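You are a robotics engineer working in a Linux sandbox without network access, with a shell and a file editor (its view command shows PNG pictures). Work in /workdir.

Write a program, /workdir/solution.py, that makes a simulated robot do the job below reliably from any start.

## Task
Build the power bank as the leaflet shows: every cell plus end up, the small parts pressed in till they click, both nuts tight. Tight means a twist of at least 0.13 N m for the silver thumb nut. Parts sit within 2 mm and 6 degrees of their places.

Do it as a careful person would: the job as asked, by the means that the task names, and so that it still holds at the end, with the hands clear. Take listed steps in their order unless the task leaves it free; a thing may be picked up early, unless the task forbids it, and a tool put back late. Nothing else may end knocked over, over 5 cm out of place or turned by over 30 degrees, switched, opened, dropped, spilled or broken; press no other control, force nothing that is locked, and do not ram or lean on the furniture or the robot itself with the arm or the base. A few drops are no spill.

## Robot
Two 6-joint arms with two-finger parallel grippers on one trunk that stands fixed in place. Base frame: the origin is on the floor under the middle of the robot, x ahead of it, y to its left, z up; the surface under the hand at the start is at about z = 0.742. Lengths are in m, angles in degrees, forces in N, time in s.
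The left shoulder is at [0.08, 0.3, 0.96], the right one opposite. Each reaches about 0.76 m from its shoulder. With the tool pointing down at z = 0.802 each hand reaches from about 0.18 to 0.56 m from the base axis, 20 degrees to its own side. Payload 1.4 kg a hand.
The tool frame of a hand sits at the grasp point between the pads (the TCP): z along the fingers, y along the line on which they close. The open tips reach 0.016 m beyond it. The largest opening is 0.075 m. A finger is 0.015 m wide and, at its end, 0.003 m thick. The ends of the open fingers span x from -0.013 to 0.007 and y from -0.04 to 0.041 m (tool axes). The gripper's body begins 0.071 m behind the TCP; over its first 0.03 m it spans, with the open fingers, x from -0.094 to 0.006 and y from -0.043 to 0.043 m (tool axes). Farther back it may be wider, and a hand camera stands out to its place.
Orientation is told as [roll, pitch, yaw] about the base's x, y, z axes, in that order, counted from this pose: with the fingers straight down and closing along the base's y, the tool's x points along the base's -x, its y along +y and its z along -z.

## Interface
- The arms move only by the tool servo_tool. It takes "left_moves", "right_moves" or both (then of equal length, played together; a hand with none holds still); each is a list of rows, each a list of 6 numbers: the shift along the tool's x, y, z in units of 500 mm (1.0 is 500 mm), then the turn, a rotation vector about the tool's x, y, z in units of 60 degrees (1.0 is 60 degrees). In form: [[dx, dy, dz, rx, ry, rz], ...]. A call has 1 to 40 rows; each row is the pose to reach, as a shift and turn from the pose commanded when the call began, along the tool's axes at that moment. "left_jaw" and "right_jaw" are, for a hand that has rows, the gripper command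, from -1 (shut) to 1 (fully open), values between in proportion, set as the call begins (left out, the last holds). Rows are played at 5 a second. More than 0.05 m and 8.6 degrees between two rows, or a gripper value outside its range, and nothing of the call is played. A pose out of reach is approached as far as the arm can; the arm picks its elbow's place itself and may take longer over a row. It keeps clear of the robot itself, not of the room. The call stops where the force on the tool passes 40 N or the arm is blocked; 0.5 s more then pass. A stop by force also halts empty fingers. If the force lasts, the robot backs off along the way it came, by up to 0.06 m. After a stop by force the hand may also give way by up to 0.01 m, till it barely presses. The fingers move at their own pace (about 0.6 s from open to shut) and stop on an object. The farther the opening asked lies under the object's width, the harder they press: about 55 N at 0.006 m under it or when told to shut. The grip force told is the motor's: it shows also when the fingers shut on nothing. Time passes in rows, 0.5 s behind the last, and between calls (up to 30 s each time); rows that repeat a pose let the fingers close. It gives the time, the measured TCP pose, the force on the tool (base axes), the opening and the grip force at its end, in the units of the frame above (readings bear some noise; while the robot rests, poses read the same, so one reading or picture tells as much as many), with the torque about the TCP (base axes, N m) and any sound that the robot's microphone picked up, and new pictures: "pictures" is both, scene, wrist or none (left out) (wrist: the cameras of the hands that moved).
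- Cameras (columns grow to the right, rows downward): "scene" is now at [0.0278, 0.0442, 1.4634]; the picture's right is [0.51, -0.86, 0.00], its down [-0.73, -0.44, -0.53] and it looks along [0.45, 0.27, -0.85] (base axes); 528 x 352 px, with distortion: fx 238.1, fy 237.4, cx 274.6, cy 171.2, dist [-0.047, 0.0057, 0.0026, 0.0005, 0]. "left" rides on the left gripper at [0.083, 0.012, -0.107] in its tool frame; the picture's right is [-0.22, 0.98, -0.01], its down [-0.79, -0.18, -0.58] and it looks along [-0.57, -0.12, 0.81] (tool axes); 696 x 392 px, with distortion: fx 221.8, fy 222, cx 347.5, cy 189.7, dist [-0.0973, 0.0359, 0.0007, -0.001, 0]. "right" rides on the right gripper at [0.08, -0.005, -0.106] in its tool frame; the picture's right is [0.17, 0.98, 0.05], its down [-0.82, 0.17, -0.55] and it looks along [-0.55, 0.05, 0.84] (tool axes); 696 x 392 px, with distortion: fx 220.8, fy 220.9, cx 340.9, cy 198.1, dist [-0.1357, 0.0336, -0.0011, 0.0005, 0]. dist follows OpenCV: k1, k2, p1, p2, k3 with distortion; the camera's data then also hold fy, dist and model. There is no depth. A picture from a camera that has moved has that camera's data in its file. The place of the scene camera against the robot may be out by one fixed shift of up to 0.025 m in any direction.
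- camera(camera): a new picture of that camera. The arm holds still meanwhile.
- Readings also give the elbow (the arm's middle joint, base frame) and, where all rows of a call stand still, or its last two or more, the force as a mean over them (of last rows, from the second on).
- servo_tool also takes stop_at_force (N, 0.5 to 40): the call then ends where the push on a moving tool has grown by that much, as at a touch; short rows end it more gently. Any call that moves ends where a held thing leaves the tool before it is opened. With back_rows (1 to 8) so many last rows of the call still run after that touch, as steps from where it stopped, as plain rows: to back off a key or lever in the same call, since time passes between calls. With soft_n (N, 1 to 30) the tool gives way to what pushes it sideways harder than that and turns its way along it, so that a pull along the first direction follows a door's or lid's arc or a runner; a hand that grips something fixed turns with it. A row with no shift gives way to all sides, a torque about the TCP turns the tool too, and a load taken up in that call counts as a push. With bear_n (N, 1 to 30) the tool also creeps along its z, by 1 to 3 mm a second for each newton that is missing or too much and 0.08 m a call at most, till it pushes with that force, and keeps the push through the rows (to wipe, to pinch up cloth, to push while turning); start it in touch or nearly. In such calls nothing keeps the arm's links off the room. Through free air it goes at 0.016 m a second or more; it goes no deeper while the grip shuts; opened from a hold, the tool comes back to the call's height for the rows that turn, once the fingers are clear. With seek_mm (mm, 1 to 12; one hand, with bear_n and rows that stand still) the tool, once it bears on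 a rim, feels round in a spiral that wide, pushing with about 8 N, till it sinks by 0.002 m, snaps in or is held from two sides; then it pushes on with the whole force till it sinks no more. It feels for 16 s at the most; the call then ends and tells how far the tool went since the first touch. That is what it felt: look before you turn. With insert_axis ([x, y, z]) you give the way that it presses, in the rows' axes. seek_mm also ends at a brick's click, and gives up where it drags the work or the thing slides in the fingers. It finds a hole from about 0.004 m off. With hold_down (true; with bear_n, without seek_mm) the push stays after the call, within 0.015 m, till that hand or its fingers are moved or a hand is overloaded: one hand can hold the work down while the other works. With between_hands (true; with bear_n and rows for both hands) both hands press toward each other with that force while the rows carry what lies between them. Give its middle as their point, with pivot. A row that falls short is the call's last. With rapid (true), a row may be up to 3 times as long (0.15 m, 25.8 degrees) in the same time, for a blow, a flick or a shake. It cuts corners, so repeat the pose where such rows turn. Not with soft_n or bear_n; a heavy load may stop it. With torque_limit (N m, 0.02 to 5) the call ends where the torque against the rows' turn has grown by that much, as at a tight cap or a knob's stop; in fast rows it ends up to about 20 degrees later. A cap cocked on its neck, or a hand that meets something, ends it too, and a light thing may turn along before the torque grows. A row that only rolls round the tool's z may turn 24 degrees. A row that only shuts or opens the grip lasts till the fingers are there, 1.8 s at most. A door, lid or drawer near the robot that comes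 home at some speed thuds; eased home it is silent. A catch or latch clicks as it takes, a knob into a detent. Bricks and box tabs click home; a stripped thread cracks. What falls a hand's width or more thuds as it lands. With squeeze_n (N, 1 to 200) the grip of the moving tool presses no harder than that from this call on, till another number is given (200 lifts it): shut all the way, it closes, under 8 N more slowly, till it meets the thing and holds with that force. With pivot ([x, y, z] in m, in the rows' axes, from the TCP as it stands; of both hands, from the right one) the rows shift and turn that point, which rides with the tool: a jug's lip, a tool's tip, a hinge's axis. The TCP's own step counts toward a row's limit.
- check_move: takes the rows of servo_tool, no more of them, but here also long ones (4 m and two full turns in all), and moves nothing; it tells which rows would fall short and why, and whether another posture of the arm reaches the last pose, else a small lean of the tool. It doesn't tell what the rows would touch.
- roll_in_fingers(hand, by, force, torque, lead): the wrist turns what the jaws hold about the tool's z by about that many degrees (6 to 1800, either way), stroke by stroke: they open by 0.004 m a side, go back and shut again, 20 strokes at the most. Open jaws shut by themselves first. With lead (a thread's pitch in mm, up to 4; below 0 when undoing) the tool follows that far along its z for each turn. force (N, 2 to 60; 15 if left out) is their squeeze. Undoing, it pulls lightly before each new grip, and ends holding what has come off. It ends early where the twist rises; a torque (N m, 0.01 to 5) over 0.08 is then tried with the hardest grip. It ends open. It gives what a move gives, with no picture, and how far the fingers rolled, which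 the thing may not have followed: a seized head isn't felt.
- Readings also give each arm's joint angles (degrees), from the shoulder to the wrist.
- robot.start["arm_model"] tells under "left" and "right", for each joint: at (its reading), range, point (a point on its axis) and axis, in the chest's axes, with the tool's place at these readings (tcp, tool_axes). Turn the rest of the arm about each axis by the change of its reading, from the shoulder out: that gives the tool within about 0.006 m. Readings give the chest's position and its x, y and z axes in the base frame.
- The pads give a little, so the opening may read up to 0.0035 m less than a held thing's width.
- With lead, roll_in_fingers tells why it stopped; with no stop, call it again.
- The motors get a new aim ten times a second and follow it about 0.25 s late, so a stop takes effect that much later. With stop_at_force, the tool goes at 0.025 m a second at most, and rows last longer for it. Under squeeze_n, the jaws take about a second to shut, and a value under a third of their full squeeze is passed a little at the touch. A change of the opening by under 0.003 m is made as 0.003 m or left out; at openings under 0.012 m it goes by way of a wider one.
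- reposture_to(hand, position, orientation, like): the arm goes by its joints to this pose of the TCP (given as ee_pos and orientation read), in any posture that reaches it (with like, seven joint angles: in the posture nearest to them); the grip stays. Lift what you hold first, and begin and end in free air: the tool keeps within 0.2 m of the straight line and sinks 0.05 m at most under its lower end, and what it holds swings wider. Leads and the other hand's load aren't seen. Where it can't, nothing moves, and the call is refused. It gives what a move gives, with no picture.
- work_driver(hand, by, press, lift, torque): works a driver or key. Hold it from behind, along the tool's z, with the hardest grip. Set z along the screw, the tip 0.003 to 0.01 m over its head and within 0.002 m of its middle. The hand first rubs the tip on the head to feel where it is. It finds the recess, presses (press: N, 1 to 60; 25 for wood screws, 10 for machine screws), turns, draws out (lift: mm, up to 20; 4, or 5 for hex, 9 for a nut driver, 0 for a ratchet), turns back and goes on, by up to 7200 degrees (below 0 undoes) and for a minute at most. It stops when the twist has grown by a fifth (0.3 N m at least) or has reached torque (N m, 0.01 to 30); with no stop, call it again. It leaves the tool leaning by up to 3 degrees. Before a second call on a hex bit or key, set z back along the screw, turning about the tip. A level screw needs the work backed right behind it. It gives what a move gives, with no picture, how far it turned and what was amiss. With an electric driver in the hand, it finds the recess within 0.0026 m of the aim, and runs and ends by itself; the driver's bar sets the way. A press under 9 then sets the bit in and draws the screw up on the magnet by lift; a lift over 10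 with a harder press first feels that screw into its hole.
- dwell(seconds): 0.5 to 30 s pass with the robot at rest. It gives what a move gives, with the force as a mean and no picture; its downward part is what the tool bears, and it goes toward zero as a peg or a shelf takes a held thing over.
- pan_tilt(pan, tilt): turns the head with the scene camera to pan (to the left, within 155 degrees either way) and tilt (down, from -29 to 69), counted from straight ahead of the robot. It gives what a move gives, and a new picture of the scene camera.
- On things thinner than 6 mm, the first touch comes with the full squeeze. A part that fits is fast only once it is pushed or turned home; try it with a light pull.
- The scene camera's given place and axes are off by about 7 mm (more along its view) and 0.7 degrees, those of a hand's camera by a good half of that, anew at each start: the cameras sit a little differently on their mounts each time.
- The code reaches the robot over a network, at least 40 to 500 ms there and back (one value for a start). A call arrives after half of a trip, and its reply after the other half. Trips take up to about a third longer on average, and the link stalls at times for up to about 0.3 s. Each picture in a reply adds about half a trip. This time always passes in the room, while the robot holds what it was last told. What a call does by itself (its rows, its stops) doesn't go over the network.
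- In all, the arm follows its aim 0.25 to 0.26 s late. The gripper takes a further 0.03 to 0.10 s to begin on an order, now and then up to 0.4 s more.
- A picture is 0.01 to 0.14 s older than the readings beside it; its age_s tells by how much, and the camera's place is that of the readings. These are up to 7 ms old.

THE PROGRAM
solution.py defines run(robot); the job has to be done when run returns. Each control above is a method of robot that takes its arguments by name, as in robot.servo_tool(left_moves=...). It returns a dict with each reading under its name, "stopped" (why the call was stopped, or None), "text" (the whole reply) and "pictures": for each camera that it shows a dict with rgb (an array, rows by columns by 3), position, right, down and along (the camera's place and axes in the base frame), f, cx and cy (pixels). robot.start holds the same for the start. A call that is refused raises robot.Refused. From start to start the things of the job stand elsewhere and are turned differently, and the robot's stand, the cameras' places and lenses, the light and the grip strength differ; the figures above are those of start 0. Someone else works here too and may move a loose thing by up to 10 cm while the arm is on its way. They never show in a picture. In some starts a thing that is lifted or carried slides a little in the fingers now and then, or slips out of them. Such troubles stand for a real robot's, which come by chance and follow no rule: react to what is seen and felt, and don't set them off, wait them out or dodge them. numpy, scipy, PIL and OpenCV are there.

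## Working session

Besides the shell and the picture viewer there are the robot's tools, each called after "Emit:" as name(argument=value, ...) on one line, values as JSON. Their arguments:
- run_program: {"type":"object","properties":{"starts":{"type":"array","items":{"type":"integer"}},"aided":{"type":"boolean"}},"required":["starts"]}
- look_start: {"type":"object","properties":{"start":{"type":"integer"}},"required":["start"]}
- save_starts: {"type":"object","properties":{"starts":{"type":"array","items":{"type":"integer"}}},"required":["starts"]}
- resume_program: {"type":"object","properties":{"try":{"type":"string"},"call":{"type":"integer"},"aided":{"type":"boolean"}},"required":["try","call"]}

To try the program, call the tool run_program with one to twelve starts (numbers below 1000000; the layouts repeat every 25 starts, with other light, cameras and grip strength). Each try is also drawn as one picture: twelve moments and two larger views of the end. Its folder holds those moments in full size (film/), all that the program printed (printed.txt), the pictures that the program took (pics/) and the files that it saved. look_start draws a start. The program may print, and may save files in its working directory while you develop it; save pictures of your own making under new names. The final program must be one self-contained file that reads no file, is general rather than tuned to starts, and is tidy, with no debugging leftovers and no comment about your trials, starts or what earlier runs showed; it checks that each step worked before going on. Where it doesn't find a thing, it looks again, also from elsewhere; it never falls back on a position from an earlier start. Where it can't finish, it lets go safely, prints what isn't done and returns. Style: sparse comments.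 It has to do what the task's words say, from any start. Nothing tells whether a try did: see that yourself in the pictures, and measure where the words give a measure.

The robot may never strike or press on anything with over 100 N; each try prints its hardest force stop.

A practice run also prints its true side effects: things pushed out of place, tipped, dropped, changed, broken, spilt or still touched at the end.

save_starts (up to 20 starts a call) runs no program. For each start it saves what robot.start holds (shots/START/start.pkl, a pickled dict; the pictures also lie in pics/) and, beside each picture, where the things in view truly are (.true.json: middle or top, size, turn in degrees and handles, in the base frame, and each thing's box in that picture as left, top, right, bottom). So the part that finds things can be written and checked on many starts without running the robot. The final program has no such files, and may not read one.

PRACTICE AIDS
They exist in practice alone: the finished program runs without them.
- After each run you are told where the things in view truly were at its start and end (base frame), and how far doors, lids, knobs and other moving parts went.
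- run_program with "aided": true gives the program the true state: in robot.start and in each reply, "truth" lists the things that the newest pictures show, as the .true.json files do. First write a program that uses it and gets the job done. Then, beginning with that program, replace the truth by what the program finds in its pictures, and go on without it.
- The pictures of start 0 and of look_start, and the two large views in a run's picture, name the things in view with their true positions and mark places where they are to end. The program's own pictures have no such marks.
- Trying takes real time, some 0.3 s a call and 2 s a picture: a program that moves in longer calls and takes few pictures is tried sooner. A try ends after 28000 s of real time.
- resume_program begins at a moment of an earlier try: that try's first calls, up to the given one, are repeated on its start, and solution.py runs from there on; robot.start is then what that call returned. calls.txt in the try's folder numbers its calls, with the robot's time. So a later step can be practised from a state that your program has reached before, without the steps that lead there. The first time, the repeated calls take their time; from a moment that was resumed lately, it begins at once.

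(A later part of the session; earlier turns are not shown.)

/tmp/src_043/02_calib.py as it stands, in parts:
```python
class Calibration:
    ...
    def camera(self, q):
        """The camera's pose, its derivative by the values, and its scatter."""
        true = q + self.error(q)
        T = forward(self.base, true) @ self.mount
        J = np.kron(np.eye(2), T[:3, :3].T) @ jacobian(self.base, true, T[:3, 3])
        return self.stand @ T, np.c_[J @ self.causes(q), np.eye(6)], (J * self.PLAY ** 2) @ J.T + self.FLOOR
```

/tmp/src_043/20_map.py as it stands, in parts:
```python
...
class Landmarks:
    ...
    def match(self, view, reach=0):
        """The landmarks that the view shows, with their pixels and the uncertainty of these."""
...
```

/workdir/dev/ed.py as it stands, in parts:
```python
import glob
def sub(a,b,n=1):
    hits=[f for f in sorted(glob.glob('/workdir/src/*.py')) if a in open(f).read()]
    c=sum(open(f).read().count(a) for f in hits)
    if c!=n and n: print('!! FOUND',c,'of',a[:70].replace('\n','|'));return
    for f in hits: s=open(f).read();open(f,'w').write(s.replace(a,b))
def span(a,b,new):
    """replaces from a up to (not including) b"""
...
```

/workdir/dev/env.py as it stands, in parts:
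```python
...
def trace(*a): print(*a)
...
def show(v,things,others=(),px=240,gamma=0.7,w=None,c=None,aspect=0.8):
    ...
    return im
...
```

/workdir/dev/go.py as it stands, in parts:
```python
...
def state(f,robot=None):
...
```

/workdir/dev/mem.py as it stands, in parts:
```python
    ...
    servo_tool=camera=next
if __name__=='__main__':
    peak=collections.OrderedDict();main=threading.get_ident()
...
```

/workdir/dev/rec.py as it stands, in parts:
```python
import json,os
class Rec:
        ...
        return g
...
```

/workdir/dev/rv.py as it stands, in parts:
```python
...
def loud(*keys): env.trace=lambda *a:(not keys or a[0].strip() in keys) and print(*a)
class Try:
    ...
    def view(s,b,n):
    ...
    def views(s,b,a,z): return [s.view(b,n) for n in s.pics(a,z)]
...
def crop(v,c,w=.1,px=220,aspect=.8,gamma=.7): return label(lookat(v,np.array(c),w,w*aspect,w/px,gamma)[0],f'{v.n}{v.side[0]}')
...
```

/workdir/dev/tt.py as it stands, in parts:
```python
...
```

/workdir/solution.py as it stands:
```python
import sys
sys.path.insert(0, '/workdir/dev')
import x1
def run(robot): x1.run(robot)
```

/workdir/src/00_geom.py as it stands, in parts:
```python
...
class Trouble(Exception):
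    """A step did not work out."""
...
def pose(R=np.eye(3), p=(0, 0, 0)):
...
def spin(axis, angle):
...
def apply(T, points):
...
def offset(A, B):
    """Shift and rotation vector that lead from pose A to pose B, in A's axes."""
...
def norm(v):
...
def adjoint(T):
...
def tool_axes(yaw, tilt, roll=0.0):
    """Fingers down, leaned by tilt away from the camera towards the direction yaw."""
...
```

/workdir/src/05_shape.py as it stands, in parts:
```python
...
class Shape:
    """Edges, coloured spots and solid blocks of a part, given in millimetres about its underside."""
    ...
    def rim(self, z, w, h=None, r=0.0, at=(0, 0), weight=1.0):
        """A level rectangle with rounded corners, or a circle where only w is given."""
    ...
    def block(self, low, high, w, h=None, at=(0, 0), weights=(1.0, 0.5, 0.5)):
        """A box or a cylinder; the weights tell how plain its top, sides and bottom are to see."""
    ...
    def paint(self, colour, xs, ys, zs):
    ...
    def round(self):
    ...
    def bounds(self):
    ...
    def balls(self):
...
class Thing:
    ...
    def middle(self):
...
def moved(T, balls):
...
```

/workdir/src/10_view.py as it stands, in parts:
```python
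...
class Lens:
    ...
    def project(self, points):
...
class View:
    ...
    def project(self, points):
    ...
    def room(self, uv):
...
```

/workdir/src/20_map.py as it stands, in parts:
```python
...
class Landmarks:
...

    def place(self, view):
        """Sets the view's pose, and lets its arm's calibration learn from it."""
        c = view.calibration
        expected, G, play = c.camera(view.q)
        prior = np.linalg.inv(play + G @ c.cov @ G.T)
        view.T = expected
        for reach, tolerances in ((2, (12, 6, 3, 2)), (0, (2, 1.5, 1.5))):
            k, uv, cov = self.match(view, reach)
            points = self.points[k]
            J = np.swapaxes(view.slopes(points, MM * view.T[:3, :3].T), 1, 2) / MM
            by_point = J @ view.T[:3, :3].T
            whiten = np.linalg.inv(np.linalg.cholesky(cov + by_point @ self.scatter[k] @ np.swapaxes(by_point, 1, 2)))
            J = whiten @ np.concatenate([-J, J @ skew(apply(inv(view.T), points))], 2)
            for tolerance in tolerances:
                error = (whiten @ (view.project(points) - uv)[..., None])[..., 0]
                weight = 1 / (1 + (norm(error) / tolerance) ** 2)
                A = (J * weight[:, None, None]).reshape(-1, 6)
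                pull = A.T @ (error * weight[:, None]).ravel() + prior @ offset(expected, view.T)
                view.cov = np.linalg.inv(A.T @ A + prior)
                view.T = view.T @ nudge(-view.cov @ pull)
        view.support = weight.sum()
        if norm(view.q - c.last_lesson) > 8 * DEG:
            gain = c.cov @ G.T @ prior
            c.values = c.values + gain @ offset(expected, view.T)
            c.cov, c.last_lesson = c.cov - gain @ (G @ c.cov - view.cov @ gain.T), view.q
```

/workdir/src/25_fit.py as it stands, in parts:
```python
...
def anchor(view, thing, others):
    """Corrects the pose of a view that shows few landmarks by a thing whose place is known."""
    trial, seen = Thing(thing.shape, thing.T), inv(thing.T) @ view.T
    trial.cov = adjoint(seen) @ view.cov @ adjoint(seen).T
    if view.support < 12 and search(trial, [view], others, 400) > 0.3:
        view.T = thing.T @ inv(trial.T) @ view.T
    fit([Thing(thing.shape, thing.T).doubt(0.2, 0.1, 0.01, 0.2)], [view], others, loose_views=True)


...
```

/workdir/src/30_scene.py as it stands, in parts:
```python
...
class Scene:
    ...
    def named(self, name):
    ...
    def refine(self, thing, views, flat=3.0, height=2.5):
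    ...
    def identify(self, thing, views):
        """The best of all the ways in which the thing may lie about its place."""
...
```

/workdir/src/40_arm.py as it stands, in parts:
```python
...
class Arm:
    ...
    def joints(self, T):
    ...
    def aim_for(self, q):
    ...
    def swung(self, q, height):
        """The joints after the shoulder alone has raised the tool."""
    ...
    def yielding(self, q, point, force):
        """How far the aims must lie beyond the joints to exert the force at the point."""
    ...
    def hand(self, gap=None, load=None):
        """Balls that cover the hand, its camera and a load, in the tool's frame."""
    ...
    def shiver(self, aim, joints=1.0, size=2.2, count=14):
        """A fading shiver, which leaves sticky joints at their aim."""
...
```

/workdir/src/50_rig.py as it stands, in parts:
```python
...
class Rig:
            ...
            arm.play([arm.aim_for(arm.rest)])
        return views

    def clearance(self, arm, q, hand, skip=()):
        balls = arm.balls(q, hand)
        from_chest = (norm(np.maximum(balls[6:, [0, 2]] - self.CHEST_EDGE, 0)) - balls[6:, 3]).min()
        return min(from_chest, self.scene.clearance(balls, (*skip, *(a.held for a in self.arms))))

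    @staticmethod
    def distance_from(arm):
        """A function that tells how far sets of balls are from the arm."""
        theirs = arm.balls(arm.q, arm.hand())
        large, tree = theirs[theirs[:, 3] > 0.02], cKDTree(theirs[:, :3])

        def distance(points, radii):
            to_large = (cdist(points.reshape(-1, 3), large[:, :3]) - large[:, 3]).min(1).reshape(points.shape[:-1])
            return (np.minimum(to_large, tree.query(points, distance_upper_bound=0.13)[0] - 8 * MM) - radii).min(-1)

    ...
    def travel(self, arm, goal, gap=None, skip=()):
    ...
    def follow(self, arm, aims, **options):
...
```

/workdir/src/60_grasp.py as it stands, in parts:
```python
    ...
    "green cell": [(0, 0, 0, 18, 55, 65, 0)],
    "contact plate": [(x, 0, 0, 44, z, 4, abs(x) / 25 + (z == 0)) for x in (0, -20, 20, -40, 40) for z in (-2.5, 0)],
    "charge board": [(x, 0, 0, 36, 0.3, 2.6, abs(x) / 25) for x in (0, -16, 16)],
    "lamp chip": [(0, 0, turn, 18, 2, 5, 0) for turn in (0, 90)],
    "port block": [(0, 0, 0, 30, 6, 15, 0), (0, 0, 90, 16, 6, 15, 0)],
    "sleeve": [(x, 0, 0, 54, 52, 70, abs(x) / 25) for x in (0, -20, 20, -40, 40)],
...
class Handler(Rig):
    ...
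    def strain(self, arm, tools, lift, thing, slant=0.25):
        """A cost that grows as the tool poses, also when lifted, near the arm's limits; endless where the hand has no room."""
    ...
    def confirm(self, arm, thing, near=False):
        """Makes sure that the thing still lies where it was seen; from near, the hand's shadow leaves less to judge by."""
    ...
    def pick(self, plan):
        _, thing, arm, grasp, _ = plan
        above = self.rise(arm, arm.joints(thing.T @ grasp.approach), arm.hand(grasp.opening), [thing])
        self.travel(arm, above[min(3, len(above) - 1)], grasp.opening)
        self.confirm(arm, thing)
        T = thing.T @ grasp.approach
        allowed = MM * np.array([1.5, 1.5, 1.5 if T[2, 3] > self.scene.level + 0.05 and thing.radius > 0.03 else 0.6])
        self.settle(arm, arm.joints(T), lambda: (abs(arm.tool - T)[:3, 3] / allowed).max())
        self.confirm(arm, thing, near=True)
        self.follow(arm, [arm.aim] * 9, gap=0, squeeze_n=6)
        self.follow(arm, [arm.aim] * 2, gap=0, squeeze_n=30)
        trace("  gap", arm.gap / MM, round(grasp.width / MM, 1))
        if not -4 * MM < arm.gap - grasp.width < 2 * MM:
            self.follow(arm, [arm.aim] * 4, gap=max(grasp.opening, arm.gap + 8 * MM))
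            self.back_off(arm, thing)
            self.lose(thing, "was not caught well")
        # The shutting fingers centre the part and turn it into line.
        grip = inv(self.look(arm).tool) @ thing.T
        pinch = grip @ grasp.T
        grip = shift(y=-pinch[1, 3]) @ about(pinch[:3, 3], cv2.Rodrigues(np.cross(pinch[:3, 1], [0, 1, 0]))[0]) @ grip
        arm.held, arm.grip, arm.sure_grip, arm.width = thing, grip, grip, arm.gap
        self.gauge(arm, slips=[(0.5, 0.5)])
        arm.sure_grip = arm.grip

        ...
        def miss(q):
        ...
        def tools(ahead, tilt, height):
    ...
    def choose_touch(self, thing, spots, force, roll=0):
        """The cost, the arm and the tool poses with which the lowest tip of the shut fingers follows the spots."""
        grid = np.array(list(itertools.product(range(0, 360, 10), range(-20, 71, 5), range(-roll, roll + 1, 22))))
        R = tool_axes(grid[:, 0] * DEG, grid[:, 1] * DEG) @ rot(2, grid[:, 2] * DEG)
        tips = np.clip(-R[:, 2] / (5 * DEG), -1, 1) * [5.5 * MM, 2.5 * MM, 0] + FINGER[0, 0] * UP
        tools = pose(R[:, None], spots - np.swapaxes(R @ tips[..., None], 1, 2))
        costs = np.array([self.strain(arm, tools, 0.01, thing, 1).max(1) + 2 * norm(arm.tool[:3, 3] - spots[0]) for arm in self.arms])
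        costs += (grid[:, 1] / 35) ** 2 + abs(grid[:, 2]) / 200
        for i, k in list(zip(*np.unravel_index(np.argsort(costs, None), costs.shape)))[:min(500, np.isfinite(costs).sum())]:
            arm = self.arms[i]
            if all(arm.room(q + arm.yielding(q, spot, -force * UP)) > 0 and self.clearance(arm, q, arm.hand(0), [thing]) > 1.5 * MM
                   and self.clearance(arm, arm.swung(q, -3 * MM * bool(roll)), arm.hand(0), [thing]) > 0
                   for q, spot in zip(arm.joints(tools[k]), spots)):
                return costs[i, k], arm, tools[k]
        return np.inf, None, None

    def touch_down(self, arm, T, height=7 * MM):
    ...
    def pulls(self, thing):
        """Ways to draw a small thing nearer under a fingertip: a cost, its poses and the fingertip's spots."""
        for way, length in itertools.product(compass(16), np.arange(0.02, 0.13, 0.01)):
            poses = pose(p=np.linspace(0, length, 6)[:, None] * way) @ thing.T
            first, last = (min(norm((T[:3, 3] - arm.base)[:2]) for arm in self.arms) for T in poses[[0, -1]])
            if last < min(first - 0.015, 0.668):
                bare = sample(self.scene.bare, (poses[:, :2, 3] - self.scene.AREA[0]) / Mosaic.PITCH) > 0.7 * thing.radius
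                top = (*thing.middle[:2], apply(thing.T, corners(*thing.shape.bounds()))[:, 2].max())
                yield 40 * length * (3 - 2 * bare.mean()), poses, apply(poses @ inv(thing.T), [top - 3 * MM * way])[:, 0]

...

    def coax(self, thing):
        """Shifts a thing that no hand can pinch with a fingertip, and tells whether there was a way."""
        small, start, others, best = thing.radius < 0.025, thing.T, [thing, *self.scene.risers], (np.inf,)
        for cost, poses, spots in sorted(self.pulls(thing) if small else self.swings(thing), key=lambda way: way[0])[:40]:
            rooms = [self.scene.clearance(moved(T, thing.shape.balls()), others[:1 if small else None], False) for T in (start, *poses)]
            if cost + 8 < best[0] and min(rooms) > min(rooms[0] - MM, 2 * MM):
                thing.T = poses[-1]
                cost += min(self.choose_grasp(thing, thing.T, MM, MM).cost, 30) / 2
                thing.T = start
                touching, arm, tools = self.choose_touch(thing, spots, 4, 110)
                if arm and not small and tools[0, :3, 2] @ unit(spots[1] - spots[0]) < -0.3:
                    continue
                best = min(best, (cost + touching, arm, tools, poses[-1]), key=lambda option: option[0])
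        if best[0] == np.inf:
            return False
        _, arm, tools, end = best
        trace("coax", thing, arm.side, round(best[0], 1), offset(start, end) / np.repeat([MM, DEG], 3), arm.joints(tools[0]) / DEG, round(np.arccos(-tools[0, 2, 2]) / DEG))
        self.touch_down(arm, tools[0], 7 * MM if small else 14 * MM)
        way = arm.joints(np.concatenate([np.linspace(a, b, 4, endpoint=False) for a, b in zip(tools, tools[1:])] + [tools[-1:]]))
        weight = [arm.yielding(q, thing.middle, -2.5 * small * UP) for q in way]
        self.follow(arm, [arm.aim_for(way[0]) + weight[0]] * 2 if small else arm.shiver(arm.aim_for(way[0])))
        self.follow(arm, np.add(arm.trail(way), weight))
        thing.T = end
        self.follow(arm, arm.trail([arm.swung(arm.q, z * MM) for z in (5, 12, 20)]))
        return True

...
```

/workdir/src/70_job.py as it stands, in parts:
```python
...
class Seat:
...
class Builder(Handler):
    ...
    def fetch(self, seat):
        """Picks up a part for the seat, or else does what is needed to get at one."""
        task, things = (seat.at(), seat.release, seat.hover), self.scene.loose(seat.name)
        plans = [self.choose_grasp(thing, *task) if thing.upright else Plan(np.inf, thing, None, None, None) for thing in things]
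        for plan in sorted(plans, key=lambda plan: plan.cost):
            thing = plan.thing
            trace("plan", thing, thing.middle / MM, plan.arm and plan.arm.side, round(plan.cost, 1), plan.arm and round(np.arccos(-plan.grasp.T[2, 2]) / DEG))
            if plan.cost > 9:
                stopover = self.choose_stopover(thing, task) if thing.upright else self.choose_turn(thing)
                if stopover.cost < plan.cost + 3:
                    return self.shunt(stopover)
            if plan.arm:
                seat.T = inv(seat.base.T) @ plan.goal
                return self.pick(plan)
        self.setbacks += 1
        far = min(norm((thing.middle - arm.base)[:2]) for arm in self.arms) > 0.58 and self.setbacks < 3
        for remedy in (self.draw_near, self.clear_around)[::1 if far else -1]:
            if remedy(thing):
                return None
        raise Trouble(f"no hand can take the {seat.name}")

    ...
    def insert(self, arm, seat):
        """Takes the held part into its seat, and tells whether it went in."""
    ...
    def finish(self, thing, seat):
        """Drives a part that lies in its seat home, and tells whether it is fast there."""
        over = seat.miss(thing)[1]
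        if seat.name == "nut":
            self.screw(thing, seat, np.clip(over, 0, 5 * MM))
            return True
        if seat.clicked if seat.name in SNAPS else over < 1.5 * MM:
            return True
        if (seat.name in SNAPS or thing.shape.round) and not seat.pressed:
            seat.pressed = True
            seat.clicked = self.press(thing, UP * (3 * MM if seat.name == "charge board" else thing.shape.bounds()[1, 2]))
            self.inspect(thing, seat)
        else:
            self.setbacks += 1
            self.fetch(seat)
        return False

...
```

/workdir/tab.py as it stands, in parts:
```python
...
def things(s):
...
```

```bash
cd /workdir && python - <<'E'
import sys;sys.path.insert(0,'dev')
from ed import *
span('    def place(self, view):','            k, uv, cov = self.match(view, reach)','''    def resect(self, view, expected, prior, first_reach):
        view.T = expected
        for reach, tolerances in ((first_reach, np.geomspace(6 * first_reach, 2, 3 + first_reach // 2)), (0, (2, 1.5, 1.5))):
''')
span('        view.support = weight.sum()',None,'''        view.support = weight.sum()
        return view.support, view.T, view.cov

    def place(self, view):
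        """Sets the view's pose, and lets its arm's calibration learn from it."""
        c = view.calibration
        expected, G, play = c.camera(view.q)
        prior = np.linalg.inv(play + G @ c.cov @ G.T)
        near = self.resect(view, expected, prior, 2)
        if near[0] < 15:
            if self.resect(view, expected, prior / 25, 9)[0] < 1.3 * near[0] + 3:
                view.support, view.T, view.cov = near
        elif norm(view.q - c.last_lesson) > 8 * DEG:
            gain = c.cov @ G.T @ prior
            c.values = c.values + gain @ offset(expected, view.T)
            c.cov, c.last_lesson = c.cov - gain @ (G @ c.cov - view.cov @ gain.T), view.q
''')
sub('trial.cov = adjoint(seen) @ view.cov @ adjoint(seen).T','trial.cov = adjoint(seen) @ view.cov @ adjoint(seen).T * (1 + 20 / (1 + view.support))')
E
dev/r <<'E'
import re
rng=np.random.default_rng(0)
for run in ['046.10','046.5','046.6','046.0','046.19','046.22','046.20','046.12']:
    t=Try(run);ns=set();tot=0
    for l in open(t.dir+'/trace.txt'):
        w=l.split()
        if len(w)>2 and w[1] in('miss','seen'):
            tot+=1
            if int(w[-1])<15: ns.add(int(w[0]))
    print(run,len(ns),tot)
    for n in sorted(rng.permutation(sorted(ns))[:5]):
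        if t.L[n]['call']!='camera': continue
        b=t.state(n-1);b.focus=None;L=b.scene.landmarks;R=[];r=L.resect;L.resect=lambda *a:R.append(r(*a)) or R[-1]
        t0=time.time();v=t.view(b,n)
        print('  ',n,[round(x[0]) for x in R],(offset(R[0][1],R[-1][1])/np.repeat([MM,DEG],3)).round(1),round(time.time()-t0,1),(v.q/DEG).round())
E
```

```text
046.10 20 49
   113 [1, 76] [-11.2  -3.9  -3.4   0.3  -0.8  -0.2] 0.2 [29. 76. 29. 39. 33. 47.]
   139 [14, 20] [ 3.   2.1 -3.1  0.2 -0.3  0.1] 0.1 [ 22.  74.  46.  12. -16. -98.]
   227 [4, 8] [-0.4 -0.8  1.7 -0.1 -0.3  0.1] 0.1 [  -9.   81.   31.   59.   29. -110.]
   255 [6, 5] [-1.4  0.2 -0.7  0.2  0.1 -0.2] 0.1 [-49.  39. 103.  36. -14. -79.]
   309 [13, 14] [ 1.3 -0.1  2.9  0.   0.2  0.2] 0.1 [-40.  65.  57.  26.   0.   1.]
046.5 12 41
   83 [0, 0] [ 0. -0.  0. -0. -0. -0.] 0.1 [ 20.  70.  71. -21. -18. -78.]
   85 [1, 2] [ 0.5 -0.   0.5 -0.   0.   0.1] 0.1 [ 20.  70.  71. -21. -18. -78.]
   298 [10, 11] [ 0.8 -0.6  0.9 -0.2 -0.1  0. ] 0.1 [-5. 78. 37. 33. 36. 42.]
   376 [0, 1] [-0.3 -0.8 -0.5  0.1 -0.   0. ] 0.3 [ 29.  80.  44.   0. -10.  57.]
   378 [0, 1] [-0.2 -1.4 -0.9  0.2 -0.   0. ] 0.2 [ 29.  80.  44.   1. -10.  58.]
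046.6 13 56
   271 [6, 6] [-0.6  0.2 -0.7  0.   0.   0. ] 0.1 [-12.  79.  28.  42.  34.  49.]
   275 [5, 5] [-0.4 -0.2 -0.3 -0.1  0.  -0.1] 0.1 [-12.  79.  30.  42.  34.  49.]
   277 [4, 4] [-0.3 -0.2 -0.1 -0.2  0.  -0.2] 0.1 [-12.  79.  31.  41.  34.  49.]
   297 [2, 2] [ 0.   0.1  0.4  0.  -0.1 -0. ] 0.1 [-38.  40. 100.  42.  23. 102.]
   331 [11, 12] [ 0.4 -0.1 -0.9 -0.  -0.1  0. ] 0.1 [-35.  44.  94.  15.   3.  12.]
046.0 13 53
   69 [3, 3] [ 0.2  0.2 -1.3 -0.   0.1 -0.1] 0.1 [-23.  74.  50.  11.  12.  98.]
   81 [11, 10] [ 2.1 -1.8  3.  -0.2  0.   0.7] 0.1 [-20.  75.  38.  24.  18.  16.]
   83 [12, 12] [ 1.2 -0.4  1.  -0.1 -0.1  0.1] 0.1 [-20.  77.  39.  21.  17.  15.]
   87 [10, 9] [ 0.9 -0.1  0.2 -0.  -0.2  0. ] 0.1 [-20.  77.  39.  20.  17.  15.]
   91 [10, 11] [ 1.  -0.5  0.6  0.  -0.1  0.3] 0.1 [-20.  77.  40.  20.  17.  15.]
046.19 4 62
   106 [11, 10] [ 0.3 -0.1 -0.4  0.  -0.1  0.1] 0.1 [-20.  64.  58.  43.  28.  63.]
   108 [10, 11] [ 0.4 -0.   0.  -0.  -0.1 -0.1] 0.1 [-20.  63.  59.  43.  28.  63.]
   110 [10, 11] [ 0.7  0.   0.1  0.  -0.1 -0. ] 0.1 [-20.  63.  59.  43.  28.  63.]
   112 [10, 10] [ 0.7 -0.   0.4 -0.  -0.1 -0. ] 0.1 [-20.  64.  58.  43.  28.  63.]
046.22 5 46
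   143 [9, 11] [-2.1  0.3  1.5  0.   0.3  0. ] 0.1 [ 26.  77.  39.  25. -25. -24.]
   145 [8, 10] [-1.8  0.3  1.3 -0.   0.2  0.1] 0.1 [ 26.  77.  39.  25. -25. -24.]
   147 [9, 10] [-1.7  0.2  1.2  0.   0.2  0.1] 0.1 [ 26.  77.  40.  24. -25. -24.]
   149 [9, 11] [-1.9  0.4  1.4  0.   0.3  0.1] 0.1 [ 26.  77.  39.  25. -25. -24.]
   151 [9, 10] [-1.7  0.3  1.4 -0.   0.2  0.1] 0.1 [ 26.  77.  38.  25. -25. -24.]
046.20 2 4
   66 [8, 10] [-1.7 -0.7  4.  -0.2  0.2 -0.2] 0.1 [  5.  69.  52.  28. -29. -38.]
   68 [7, 10] [-2.  -0.7  3.8 -0.3  0.3 -0.1] 0.1 [  6.  69.  52.  28. -29. -38.]
046.12 7 74
   435 [3, 4] [-0.8  0.3  0.4  0.1  0.1  0. ] 0.1 [ 15.  38. 102.  40. -36. -88.]
   441 [0, 1] [ 0.8 -0.8 -1.1  0.1 -0.2  0.2] 0.1 [ 15.  40. 105.  34. -36. -87.]
   443 [0, 1] [ 0.5 -0.6 -1.1  0.1 -0.2  0.1] 0.1 [ 15.  40. 105.  34. -36. -87.]
   445 [1, 1] [ 0.2 -0.2 -0.5  0.  -0.1  0. ] 0.1 [ 15.  40. 105.  34. -36. -87.]
   447 [1, 1] [ 0.3 -0.4 -0.7  0.  -0.1  0.1] 0.1 [ 15.  40. 105.  34. -36. -88.]
```

```bash
cd /workdir && python - <<'E'
import sys;sys.path.insert(0,'dev')
from ed import *
span('        if near[0] < 15:','            gain = c.cov','''        move = offset(expected, view.T)
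        if near[0] < 40 or move @ prior @ move > 25:
            if self.resect(view, expected, prior / 25, 9 if near[0] < 40 else 2)[0] > max(1.07 * near[0] + 0.5, 5):
                return
        view.support, view.T, view.cov = near
        if norm(view.q - c.last_lesson) > 8 * DEG:
''')
sub('''        self.travel(arm, above[min(3, len(above) - 1)], grasp.opening)
''','''        self.travel(arm, above[min(3, len(above) - 1)], grasp.opening)
        self.focus = thing
''')
sub('''        self.confirm(arm, thing, near=True)
''','''        self.confirm(arm, thing, near=True)
        self.focus = None
''')
span('''    @staticmethod
    def swings(thing):''','    def coax(self','''    def swings(self, thing):
        """Ways to turn a long thing by a push at one end, with the fingertip sliding on the ground."""
        x, y, _ = thing.shape.bounds()[1]
        for angle, end in itertools.product(DEG * np.array([25, -25, 45, -45, 65, -65, 85, -85]), (1, -1)):
            poses = thing.T @ spin(2, np.linspace(-12 * DEG * np.sign(angle), angle, 6))
            spots = apply(poses, [(end * (x - 8 * MM), -end * np.sign(angle) * (y + 2 * MM), 0)])[:, 0]
            spots[:, 2] = self.scene.level + 5 * MM
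            yield 3 * abs(angle), poses[1:], spots

''')
sub('''        self.touch_down(arm, tools[0], 7 * MM if small else 14 * MM)
''','''        self.focus = thing
        self.touch_down(arm, tools[0], 7 * MM if small else 16 * MM)
''')
sub('''-2.5 * small * UP) for q in way]
        self.follow(arm, [arm.aim_for(way[0]) + weight[0]] * 2 if small else arm.shiver(arm.aim_for(way[0])))
''','''-(2.5 if small else 1.2) * UP) for q in way]
        self.follow(arm, [arm.aim_for(way[0]) + weight[0]] * 2)
''')
sub('''        over = seat.miss(thing)[1]
        if seat.name == "nut":''','''        over, self.focus = seat.miss(thing)[1], seat.base
        if seat.name == "nut":''')
E
cat > dev/sp.py <<'E'
"""what fetch would do for a part once the earlier ones are gone: sp.py run call name"""
from rv import *
def what(run,call,name,quiet=False):
    b=Try(run).state(call);names=[s.name for s in STEPS];k=names.index(name)
    b.scene.things=[t for t in b.scene.things if t.shape.name not in names[:k]]
    Z={'contact plate':69.8,'port block':77.6,'nut':92.2,'dome':86.2,'button':86.2,'lamp chip':77.6,'charge board':74.6}
    seat=Seat(STEPS[k]._replace(base='holder',z=Z.get(name,STEPS[k].z)),b.scene);b.setbacks=0
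    if name=='nut': b.scene.things.remove(min(b.scene.named('nut'),key=lambda t:t.middle[0]))
    def stop(*a,**k): raise Trouble('acts')
    b.pick=b.touch_down=stop;loud('plan','shunt','coax');t0=time.time()
    try: b.fetch(seat)
    except Trouble as e: print(run,e,round(time.time()-t0))
    return b,seat
if __name__=='__main__':
    for a in sys.argv[1:]: r,c,n=a.split(':');what(r,int(c),n)
E
python dev/sp.py "046.6:192:nut" "046.19:129:port block" "046.6:70:contact plate" "046.5:60:contact plate" "046.5:60:charge board" "046.20:60:top plate" "046.23:60:top plate" "046.12:58:top plate" "046.10:59:contact plate"
```

```text
plan nut [753.02 -53.53 754.28] None inf None
046.6 no hand can take the nut 2
plan port block [686.97  52.69 742.95] None inf None
coax port block left 11.9 [ 57.51  12.71 -11.43   0.     0.     0.  ] [-31.2   77.51  53.08  -6.31 -26.68  48.71] 60
046.19 acts 13
plan contact plate [677.86 -87.71 763.58] None inf None
coax contact plate right 9.7 [  0.   0.   0.  -0.  -0. -45.] [ 23.43  60.63  76.7   -0.25 -12.04 -77.53] 45
046.6 acts 3
plan contact plate [701.82 -10.63 739.25] None inf None
coax contact plate left 19.9 [  0.   0.   0.   0.  -0. -25.] [-25.3   74.14  53.58  13.83   9.51  99.36] 40
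046.5 acts 4
plan charge board [628.17  -9.48 738.83] None inf None
shunt charge board left 9.8 [400.   160.   725.64] 1.0
046.5 acts 2
plan top plate [656.51  39.1  739.35] None inf None
shunt top plate right 13.0 [420.   220.   725.09] 1.0
046.20 acts 1
plan top plate [670.31 150.72 746.44] None inf None
coax top plate left 8.4 [ 0.  0.  0.  0.  0. 45.] [-13.36  60.31  75.13   6.53  24.97  49.42] 45
046.23 acts 2
plan top plate [659.07 -33.66 748.65] None inf None
shunt top plate left 12.4 [ 573.67 -194.99  745.38] 1.0
046.12 acts 1
plan contact plate [639.61 -87.54 755.85] None inf None
coax contact plate right 6.5 [ 0.  0.  0.  0. -0. 45.] [15.88 59.19 73.27  8.87 -2.57 -3.33] 40
046.10 acts 5
```

```bash
cd /workdir && dev/r <<'E'
from sp import what
b,seat=what('046.6',192,'nut');thing=b.scene.named('nut')[0];S=b.scene
print([(r.T[:3,3]*1e3).round() for r in S.risers],S.level,[x.shape.distance(x.T,thing.middle) for x in S.boards],S.clutter.query(thing.middle))
P=sorted(b.pulls(thing),key=lambda w:w[0]);print(len(P))
arm=b.arms[1]
for cost,poses,spots in P[:6]:
    rooms=[S.clearance(moved(T,thing.shape.balls()),[thing],False) for T in poses]
    grid=np.array(list(itertools.product(range(0,360,10),range(-20,71,5),range(-110,111,22))))
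    R=tool_axes(grid[:,0]*DEG,grid[:,1]*DEG)@rot(2,grid[:,2]*DEG)
    tips=np.clip(-R[:,2]/(5*DEG),-1,1)*[5.5*MM,2.5*MM,0]+FINGER[0,0]*UP
    tools=pose(R[:,None],spots-np.swapaxes(R@tips[...,None],1,2))
    c=b.strain(arm,tools,.01,thing,1);k=np.flatnonzero(np.isfinite(c.max(1)))
    print(round(cost,1),((spots[-1]-spots[0])*1e3).round(),np.round(rooms,3),np.isfinite(c).sum(0),len(k))
    for j in k[:4]: print('   ',grid[j],[(round(arm.room(q+arm.yielding(q,s,-4*UP))/DEG),round(b.clearance(arm,q,arm.hand(0),[thing])*1e3)) for q,s in zip(arm.joints(tools[j]),spots)])
E
```

```text
plan nut [753.02 -53.53 754.28] None inf None
046.6 no hand can take the nut 2
[array([678., -88., 761.]), array([642., 104., 760.]), array([601., -72., 760.]), array([ 622., -197.,  760.])] 0.748217881723075 [np.float64(0.0591462212640457), np.float64(0.6406861566642127)] (0.23188002648903233, 454)
22
6.4 [-57. -57.   0.] [ 0.03  0.03  0.03  0.02  0.01 -0.  ] [ 34  83 135 188 245 314] 31
    [ 0 55 88] [(5, 2), (12, 2), (17, 12), (18, 11), (18, 6), (19, 2)]
    [ 0 60 66] [(7, 1), (13, 3), (18, 6), (22, 9), (26, 5), (29, 2)]
    [ 0 60 88] [(11, -6), (16, -2), (19, 7), (19, 5), (20, 3), (20, 1)]
    [ 0 65 66] [(12, -7), (17, -3), (21, -3), (25, -3), (28, -3), (31, -3)]
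6.5 [-65. -27.   0.] [ 0.03  0.03  0.03  0.02  0.   -0.  ] [ 33  78 129 175 231 304] 25
    [ 0 55 88] [(4, 2), (12, 2), (17, 12), (17, 10), (17, 6), (17, 1)]
    [ 0 60 66] [(6, 1), (13, 3), (18, 5), (22, 5), (25, 2), (28, 1)]
    [ 0 60 88] [(10, -6), (16, -2), (18, 7), (18, 6), (18, 0), (18, -4)]
    [10 55 88] [(4, 2), (12, 2), (17, 12), (21, 11), (24, 6), (25, 1)]
7.5 [-80.   0.   0.] [ 0.03  0.03  0.03  0.01 -0.   -0.  ] [ 33  85 131 184 248 317] 25
    [ 0 55 88] [(4, 2), (12, 3), (16, 12), (16, 8), (15, 3), (15, -4)]
    [ 0 60 88] [(11, -6), (16, 0), (17, 7), (17, 1), (17, -5), (16, -7)]
    [10 55 88] [(4, 2), (12, 3), (18, 12), (22, 8), (23, 1), (23, -6)]
    [10 60 66] [(6, 1), (14, 2), (19, 7), (23, 6), (26, -1), (29, 2)]
7.5 [-74. -31.   0.] [ 0.03  0.03  0.03  0.01 -0.   -0.  ] [ 33  88 139 202 274 356] 25
    [ 0 55 88] [(4, 2), (13, 3), (17, 12), (17, 8), (17, 3), (17, 0)]
    [ 0 60 66] [(6, 1), (14, 4), (19, 5), (23, 5), (27, 2), (30, 0)]
    [ 0 60 88] [(10, -6), (16, 0), (18, 7), (18, 2), (18, -4), (18, 0)]
    [10 55 88] [(4, 2), (13, 3), (18, 12), (22, 9), (25, 4), (25, 0)]
8.0 [-85.  85.   0.] [0.03 0.03 0.02 0.02 0.03 0.03] [ 39  69 101 121 143 165] 24
    [ 0 55 88] [(6, 2), (11, 5), (14, 12), (13, 7), (11, 0), (9, -18)]
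    [ 0 60 88] [(11, -6), (15, 2), (16, 7), (14, 2), (13, -7), (11, -23)]
    [10 55 88] [(5, 2), (11, 2), (15, 12), (18, 4), (19, -10), (18, -13)]
    [10 60 88] [(11, -6), (15, -2), (18, 7), (21, 0), (20, -17), (19, -15)]
8.4 [-90.   0.   0.] [ 0.03  0.03  0.02  0.01 -0.   -0.  ] [ 33  91 141 208 281 378] 25
    [ 0 55 88] [(4, 2), (13, 5), (16, 12), (16, 4), (15, -2), (15, -6)]
    [ 0 60 88] [(11, -6), (17, 2), (17, 7), (17, -1), (17, -5), (16, -3)]
    [10 55 88] [(4, 2), (13, 4), (19, 12), (23, 8), (23, -2), (23, -4)]
    [10 60 66] [(6, 1), (14, 3), (20, 7), (24, 3), (28, 2), (31, 2)]
```

```bash
cd /workdir && python - <<'E'
import sys;sys.path.insert(0,'dev')
from ed import *
sub('if last < min(first - 0.015, 0.668):','if last < first - 0.015:')
sub('''                yield 40 * length * (3 - 2 * bare.mean()), poses, apply(poses @ inv(thing.T), [top - 3 * MM * way])[:, 0]''',
'''                cost = 40 * length * (3 - 2 * bare.mean()) + (last > 0.668) * (8 + 150 * (last - 0.668))
                yield cost, poses, apply(poses @ inv(thing.T), [top - 3 * MM * way])[:, 0]''')
span('''            if all(arm.room(q + arm.yielding(q, spot, -force * UP)) > 0''','''                   for q, spot in zip(arm.joints(tools[k]), spots)):''','''            if all(arm.room(q + arm.yielding(q, spot, -force * UP)) > 0
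                   and self.clearance(arm, arm.swung(q, -3 * MM * bool(roll)), arm.hand(0), [thing]) > (1.5 - min(self.setbacks, 3)) * MM
''')
sub('key=lambda way: way[0])[:40]','key=lambda way: way[0])[:60]')
sub('''> 0.58 and self.setbacks < 3''','''> 0.58 and self.setbacks % 4 < 3''')
E
python dev/sp.py "046.6:192:nut"; grep -E "nut" runs/046_start22/trace.txt | cut -c1-150; python dev/tt.py 046_start22 nut 0 100 3; grep -n '"nut"\]' -A4 src/05_shape.py; dev/r <<'E'
t=Try('046.22');b=t.state(46);ims=[]
for v in t.views(b,46,64):
    for p in b.scene.named('nut'):
        if norm(v.eye-p.middle)<.22 and v.room(v.project(p.middle[None]))[0]>0: ims+=[crop(v,p.middle,.04,170),show(v,[p],px=170,w=.04)]
out(ims)
E
```

```text
plan nut [753.02 -53.53 754.28] None inf None
046.6 no hand can take the nut 8
45  lies nut [(1, 47, 149), (1, 47, 146), (-1, 42, 100), (0, 27, 23), (0, 20, -10)]
45  lies nut [(1, 40, 105), (1, 44, 126), (-1, 44, 109), (0, 18, -24), (0, 26, 20)]
45  lies nut [(1, 19, -7), (1, 19, -6), (-1, 15, -35), (0, 7, -80), (0, 10, -61)]
45 found [(nut, 47), (nut, 44), (nut, 11)]
60  lies nut [(1, 41, 48), (1, 44, 54), (-1, 36, 30), (0, 13, -21), (0, 16, -13)]
60 review nut [ 304.24 -235.03  730.45] 1 0.44
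68  lies nut [(1, 43, 53), (1, 45, 57), (-1, 49, 55), (0, 7, -31), (0, 7, -30)]
68 review nut [ 437.52 -116.63  733.65] 1 0.45
0 [439 -120 747 z741 T180 y-68] 0 [306 -237 744 z737 T0 y-47] 
201:    nut = shapes["nut"].block(3, 12.5, 19.8, weights=(1, 0.3, 0.3)).block(0, 3, 12, weights=(0, 0.2, 1))
202-    nut.rim(13, 4.7, weight=2).rim(0, 4.7, weight=2)
203-    nut.paint("white", (-4.5, 4.5), (-4.5, 4.5), (3, 12.5)).paint("dim", [0], [0], (0, 13))
204-    button = shapes["button"].block(6, 14, 12.3, weights=(1, 1, 0.7)).block(0, 6, 7.2, weights=(0, 1, 1))
205-    button.paint("red", (-3.5, 3.5), (-3.5, 3.5), (8, 12)).paint("red", (-1.5, 1.5), (-1.5, 1.5), [2])
```

View /workdir/v/a.png

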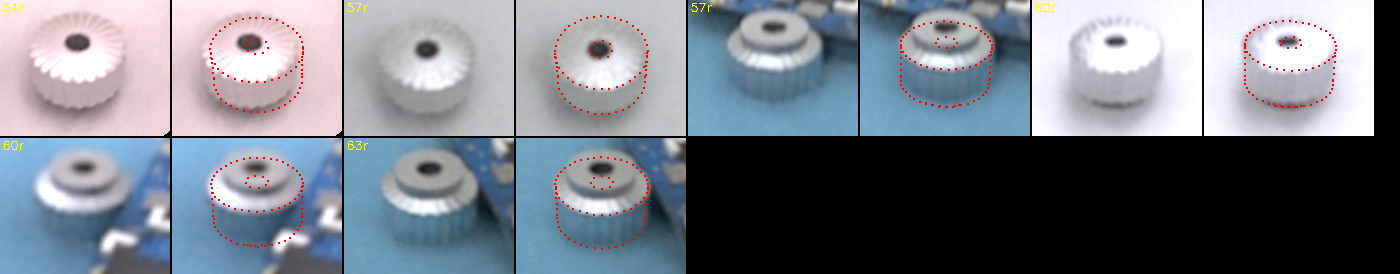

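```bash
cd /workdir && dev/r <<'E'
loud('lies')
t=Try('046.22');b=t.state(46);S=b.scene;vs=t.views(b,46,68)
for boss,h,top in (15,3,12.5),(15,3.5,12.5),(15,4,13),(14.5,3.5,13):
    sh=Shape('nut').block(h,top,19.8,weights=(1,.3,.3)).block(0,h,boss,weights=(.5,.2,1));sh.rim(13,4.7,weight=2).rim(0,4.7,weight=2)
    sh.paint("white",(-4.5,4.5),(-4.5,4.5),(0,12.5)).paint("dim",[0],[0],(0,13))
    o=S.shapes['nut']
    for k in('lies','scale','round'): setattr(sh,k,getattr(o,k))
    print(boss,h,top)
    for p in S.named('nut'):
        w=[v for v in vs if norm(v.eye-p.middle)<.3 and v.room(v.project(p.middle[None]))[0]>0]
        T=p.T;p.shape=sh;x=S.identify(S.refine(p,w),w);p.T=T;print('     ',round(x.agreement,2),round((x.middle[2]-S.level)/MM,1))
E
dev/r <<'E'
from sp import what
b,seat=what('046.6',192,'nut');thing=b.scene.named('nut')[0];S=b.scene;b.setbacks=3
try: b.coax(thing)
except Trouble as e: print(e)
E
```

```text
plan nut [753.02 -53.53 754.28] None inf None
046.6 no hand can take the nut 9
coax nut right 17.0 [ -42.33 -101.42    4.69    0.      0.      0.  ] [ 21.41  86.7   32.08   7.69  -7.34 -92.68] 55
actsTraceback (most recent call last):
  File "/tmp/r_18779.py", line 9, in <module>
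    for k in('lies','scale','round'): setattr(sh,k,getattr(o,k))
                                      ~~~~~~~^^^^^^^^^^^^^^^^^^^
AttributeError: property 'lies' of 'Shape' object has no setter
```

```bash
cd /workdir && sed -n 206,222p src/05_shape.py; dev/r <<'E'
loud('lies')
t=Try('046.22');b=t.state(46);S=b.scene;vs=t.views(b,46,68)
for boss,h,top in (15,3,12.5),(15,3.5,12.5),(15,4,13),(14.5,3.5,13):
    sh=Shape('nut').block(h,top,19.8,weights=(1,.3,.3)).block(0,h,boss,weights=(.5,.2,1));sh.rim(13,4.7,weight=2).rim(0,4.7,weight=2)
    sh.paint("white",(-4.5,4.5),(-4.5,4.5),(0,12.5)).paint("dim",[0],[0],(0,13))
    o=S.shapes['nut'];sh.scale=o.scale
    print(boss,h,top)
    for p in S.named('nut'):
        w=[v for v in vs if norm(v.eye-p.middle)<.3 and v.room(v.project(p.middle[None]))[0]>0]
        T=p.T;p.shape=sh;x=S.identify(S.refine(p,w),w);p.T=T;print('     ',round(x.agreement,2),round((x.middle[2]-S.level)/MM,1))
E
```

```text
    dome = shapes["dome"].block(6, 13.2, 25.8, weights=(0.8, 1, 0.8)).block(0, 6, 19.4, weights=(0, 1, 1)).cap(13.2, 18.3, 25.8)
    dome.paint("white", (-7, 0, 7), (-7, 0, 7), [12]).paint("white", (-5, 5), (-5, 5), [3])
    return shapes


class Thing:
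    def __init__(self, shape, T, rating=1.0):
        self.shape, self.T, self.cov, self.rating, self.reviewed = shape, T, None, rating, False

    def __repr__(self):
        return self.shape.name

    @property
    def middle(self):
        return apply(self.T, np.add(*self.shape.bounds()) / 2)

    @property
15 3 12.5
 lies nut [(1, 45, 61), (1, 45, 61), (-1, 27, 13), (0, 27, 11), (0, 5, -42)]
      0.52 5.8
 lies nut [(1, 42, 110), (1, 42, 112), (-1, 57, 164), (0, 15, -31), (0, 10, -59)]
      0.75 10.3
15 3.5 12.5
 lies nut [(1, 48, 70), (1, 45, 63), (-1, 29, 17), (0, 16, -16), (0, 12, -24)]
      0.55 5.8
 lies nut [(1, 42, 110), (1, 42, 113), (-1, 61, 181), (0, 13, -43), (0, 10, -58)]
      0.77 10.3
15 4 13
 lies nut [(1, 43, 60), (1, 44, 62), (-1, 7, -39), (0, 20, -5), (0, 7, -36)]
      0.54 6.3
 lies nut [(1, 41, 109), (1, 11, -44), (-1, 62, 184), (0, 18, -21), (0, 15, -31)]
      0.8 10.1
14.5 3.5 13
 lies nut [(1, 45, 63), (1, 45, 62), (-1, 33, 27), (0, 6, -39), (0, 7, -35)]
      0.51 6.1
 lies nut [(1, 31, 57), (1, 31, 55), (-1, 61, 180), (0, 10, -59), (0, 14, -37)]
      0.78 10.1
```

```bash
cd /workdir && python - <<'E'
import sys;sys.path.insert(0,'dev')
from ed import *
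sub('block(3, 12.5, 19.8, weights=(1, 0.3, 0.3)).block(0, 3, 12, weights=(0, 0.2, 1))','block(3.6, 12.6, 19.8, weights=(1, 0.3, 0.3)).block(0, 3.6, 15, weights=(0.5, 0.2, 1))')
sub('(-4.5, 4.5), (3, 12.5)).paint("dim"','(-4.5, 4.5), (0, 12.5)).paint("dim"')
E
cp dev/sol_dev.py solution.py; cat solution.py; cat dev/go.py | head -70; pgrep -f watchdog; df -h /workdir | tail -1
```

```text
import sys
sys.path.insert(0, '/workdir/dev')
import go
def run(robot): go.run(robot)
from env import *
import env,json,traceback
from rec import Rec
import ctypes;trim=ctypes.CDLL(None).malloc_trim
def key(r): return [*r['left_joint angles'],*r['right_joint angles'],r['time']/100]
class Dev(Builder):
    def advance(s,seat):
        r=s.robot;s.seat,s.calls=seat,r.n;V=[a.view for a in s.arms]
        for o in [s]+s.arms: o.robot=o.view=None
        f=os.path.abspath(f'st/{r.n}.pkl');pickle.dump(s,open(f,'wb'))
        print(json.dumps([f,key(r.last)]),file=open('/workdir/runs/index.txt','a'))
        for o in [s]+s.arms: o.robot=r
        for a,v in zip(s.arms,V): a.view=v
        env.trace('ADV',len(s.scene.stack)-1,seat.name,'t',round(r.last['time']),'cpu',round(time.process_time()))
        if r.last['time']>s.cap: raise Cap(len(s.scene.stack)-1)
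        trim(0)
        return Builder.advance(s,seat)
def state(f,robot=None):
    return restore(f.replace('/workdir/runs/','').replace('.pkl',''),robot,Dev)
class Cap(Exception): pass
def run(robot,upto=18,more=99,job=None,cap=4800):
    Dev.cap=cap+robot.start['time']
    robot=Rec(robot);f=open('trace.txt','w');os.makedirs('st',exist_ok=True)
    env.trace=lambda *a:print(robot.n,*a,file=f,flush=True)
    try:
        if robot.start['time']>1:
            I=[json.loads(l) for l in open('/workdir/runs/index.txt')];p,k=min(I,key=lambda i:norm(np.subtract(i[1],key(robot.start))))
            env.trace('RESUME',p,norm(np.subtract(k,key(robot.start))));b=state(p,robot);S=env.Seat
            def once(*a): env.Seat=S;return b.seat
            if any(a.held for a in b.arms): env.Seat=once
        else: b=Dev(robot);b.take_stock();trim(0)
        try:
            st=STEPS[0]
            if job: job(b);more=0
            for st in STEPS[len(b.scene.stack)-1:upto][:more]: b.carry_out(st)
            print('built',len(b.scene.stack)-1)
        except Trouble as e: print('FAIL',len(b.scene.stack)-1,st.name,e)
        except Cap as e: print('CAP',e)
        b.withdraw()
    except Exception: print(traceback.format_exc()[-700:]);env.trace(traceback.format_exc())
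    robot.camera(camera='scene');env.trace('END',round(robot.last['time']))
49
/dev/vda        252G  7.6G   74G  10% /
```

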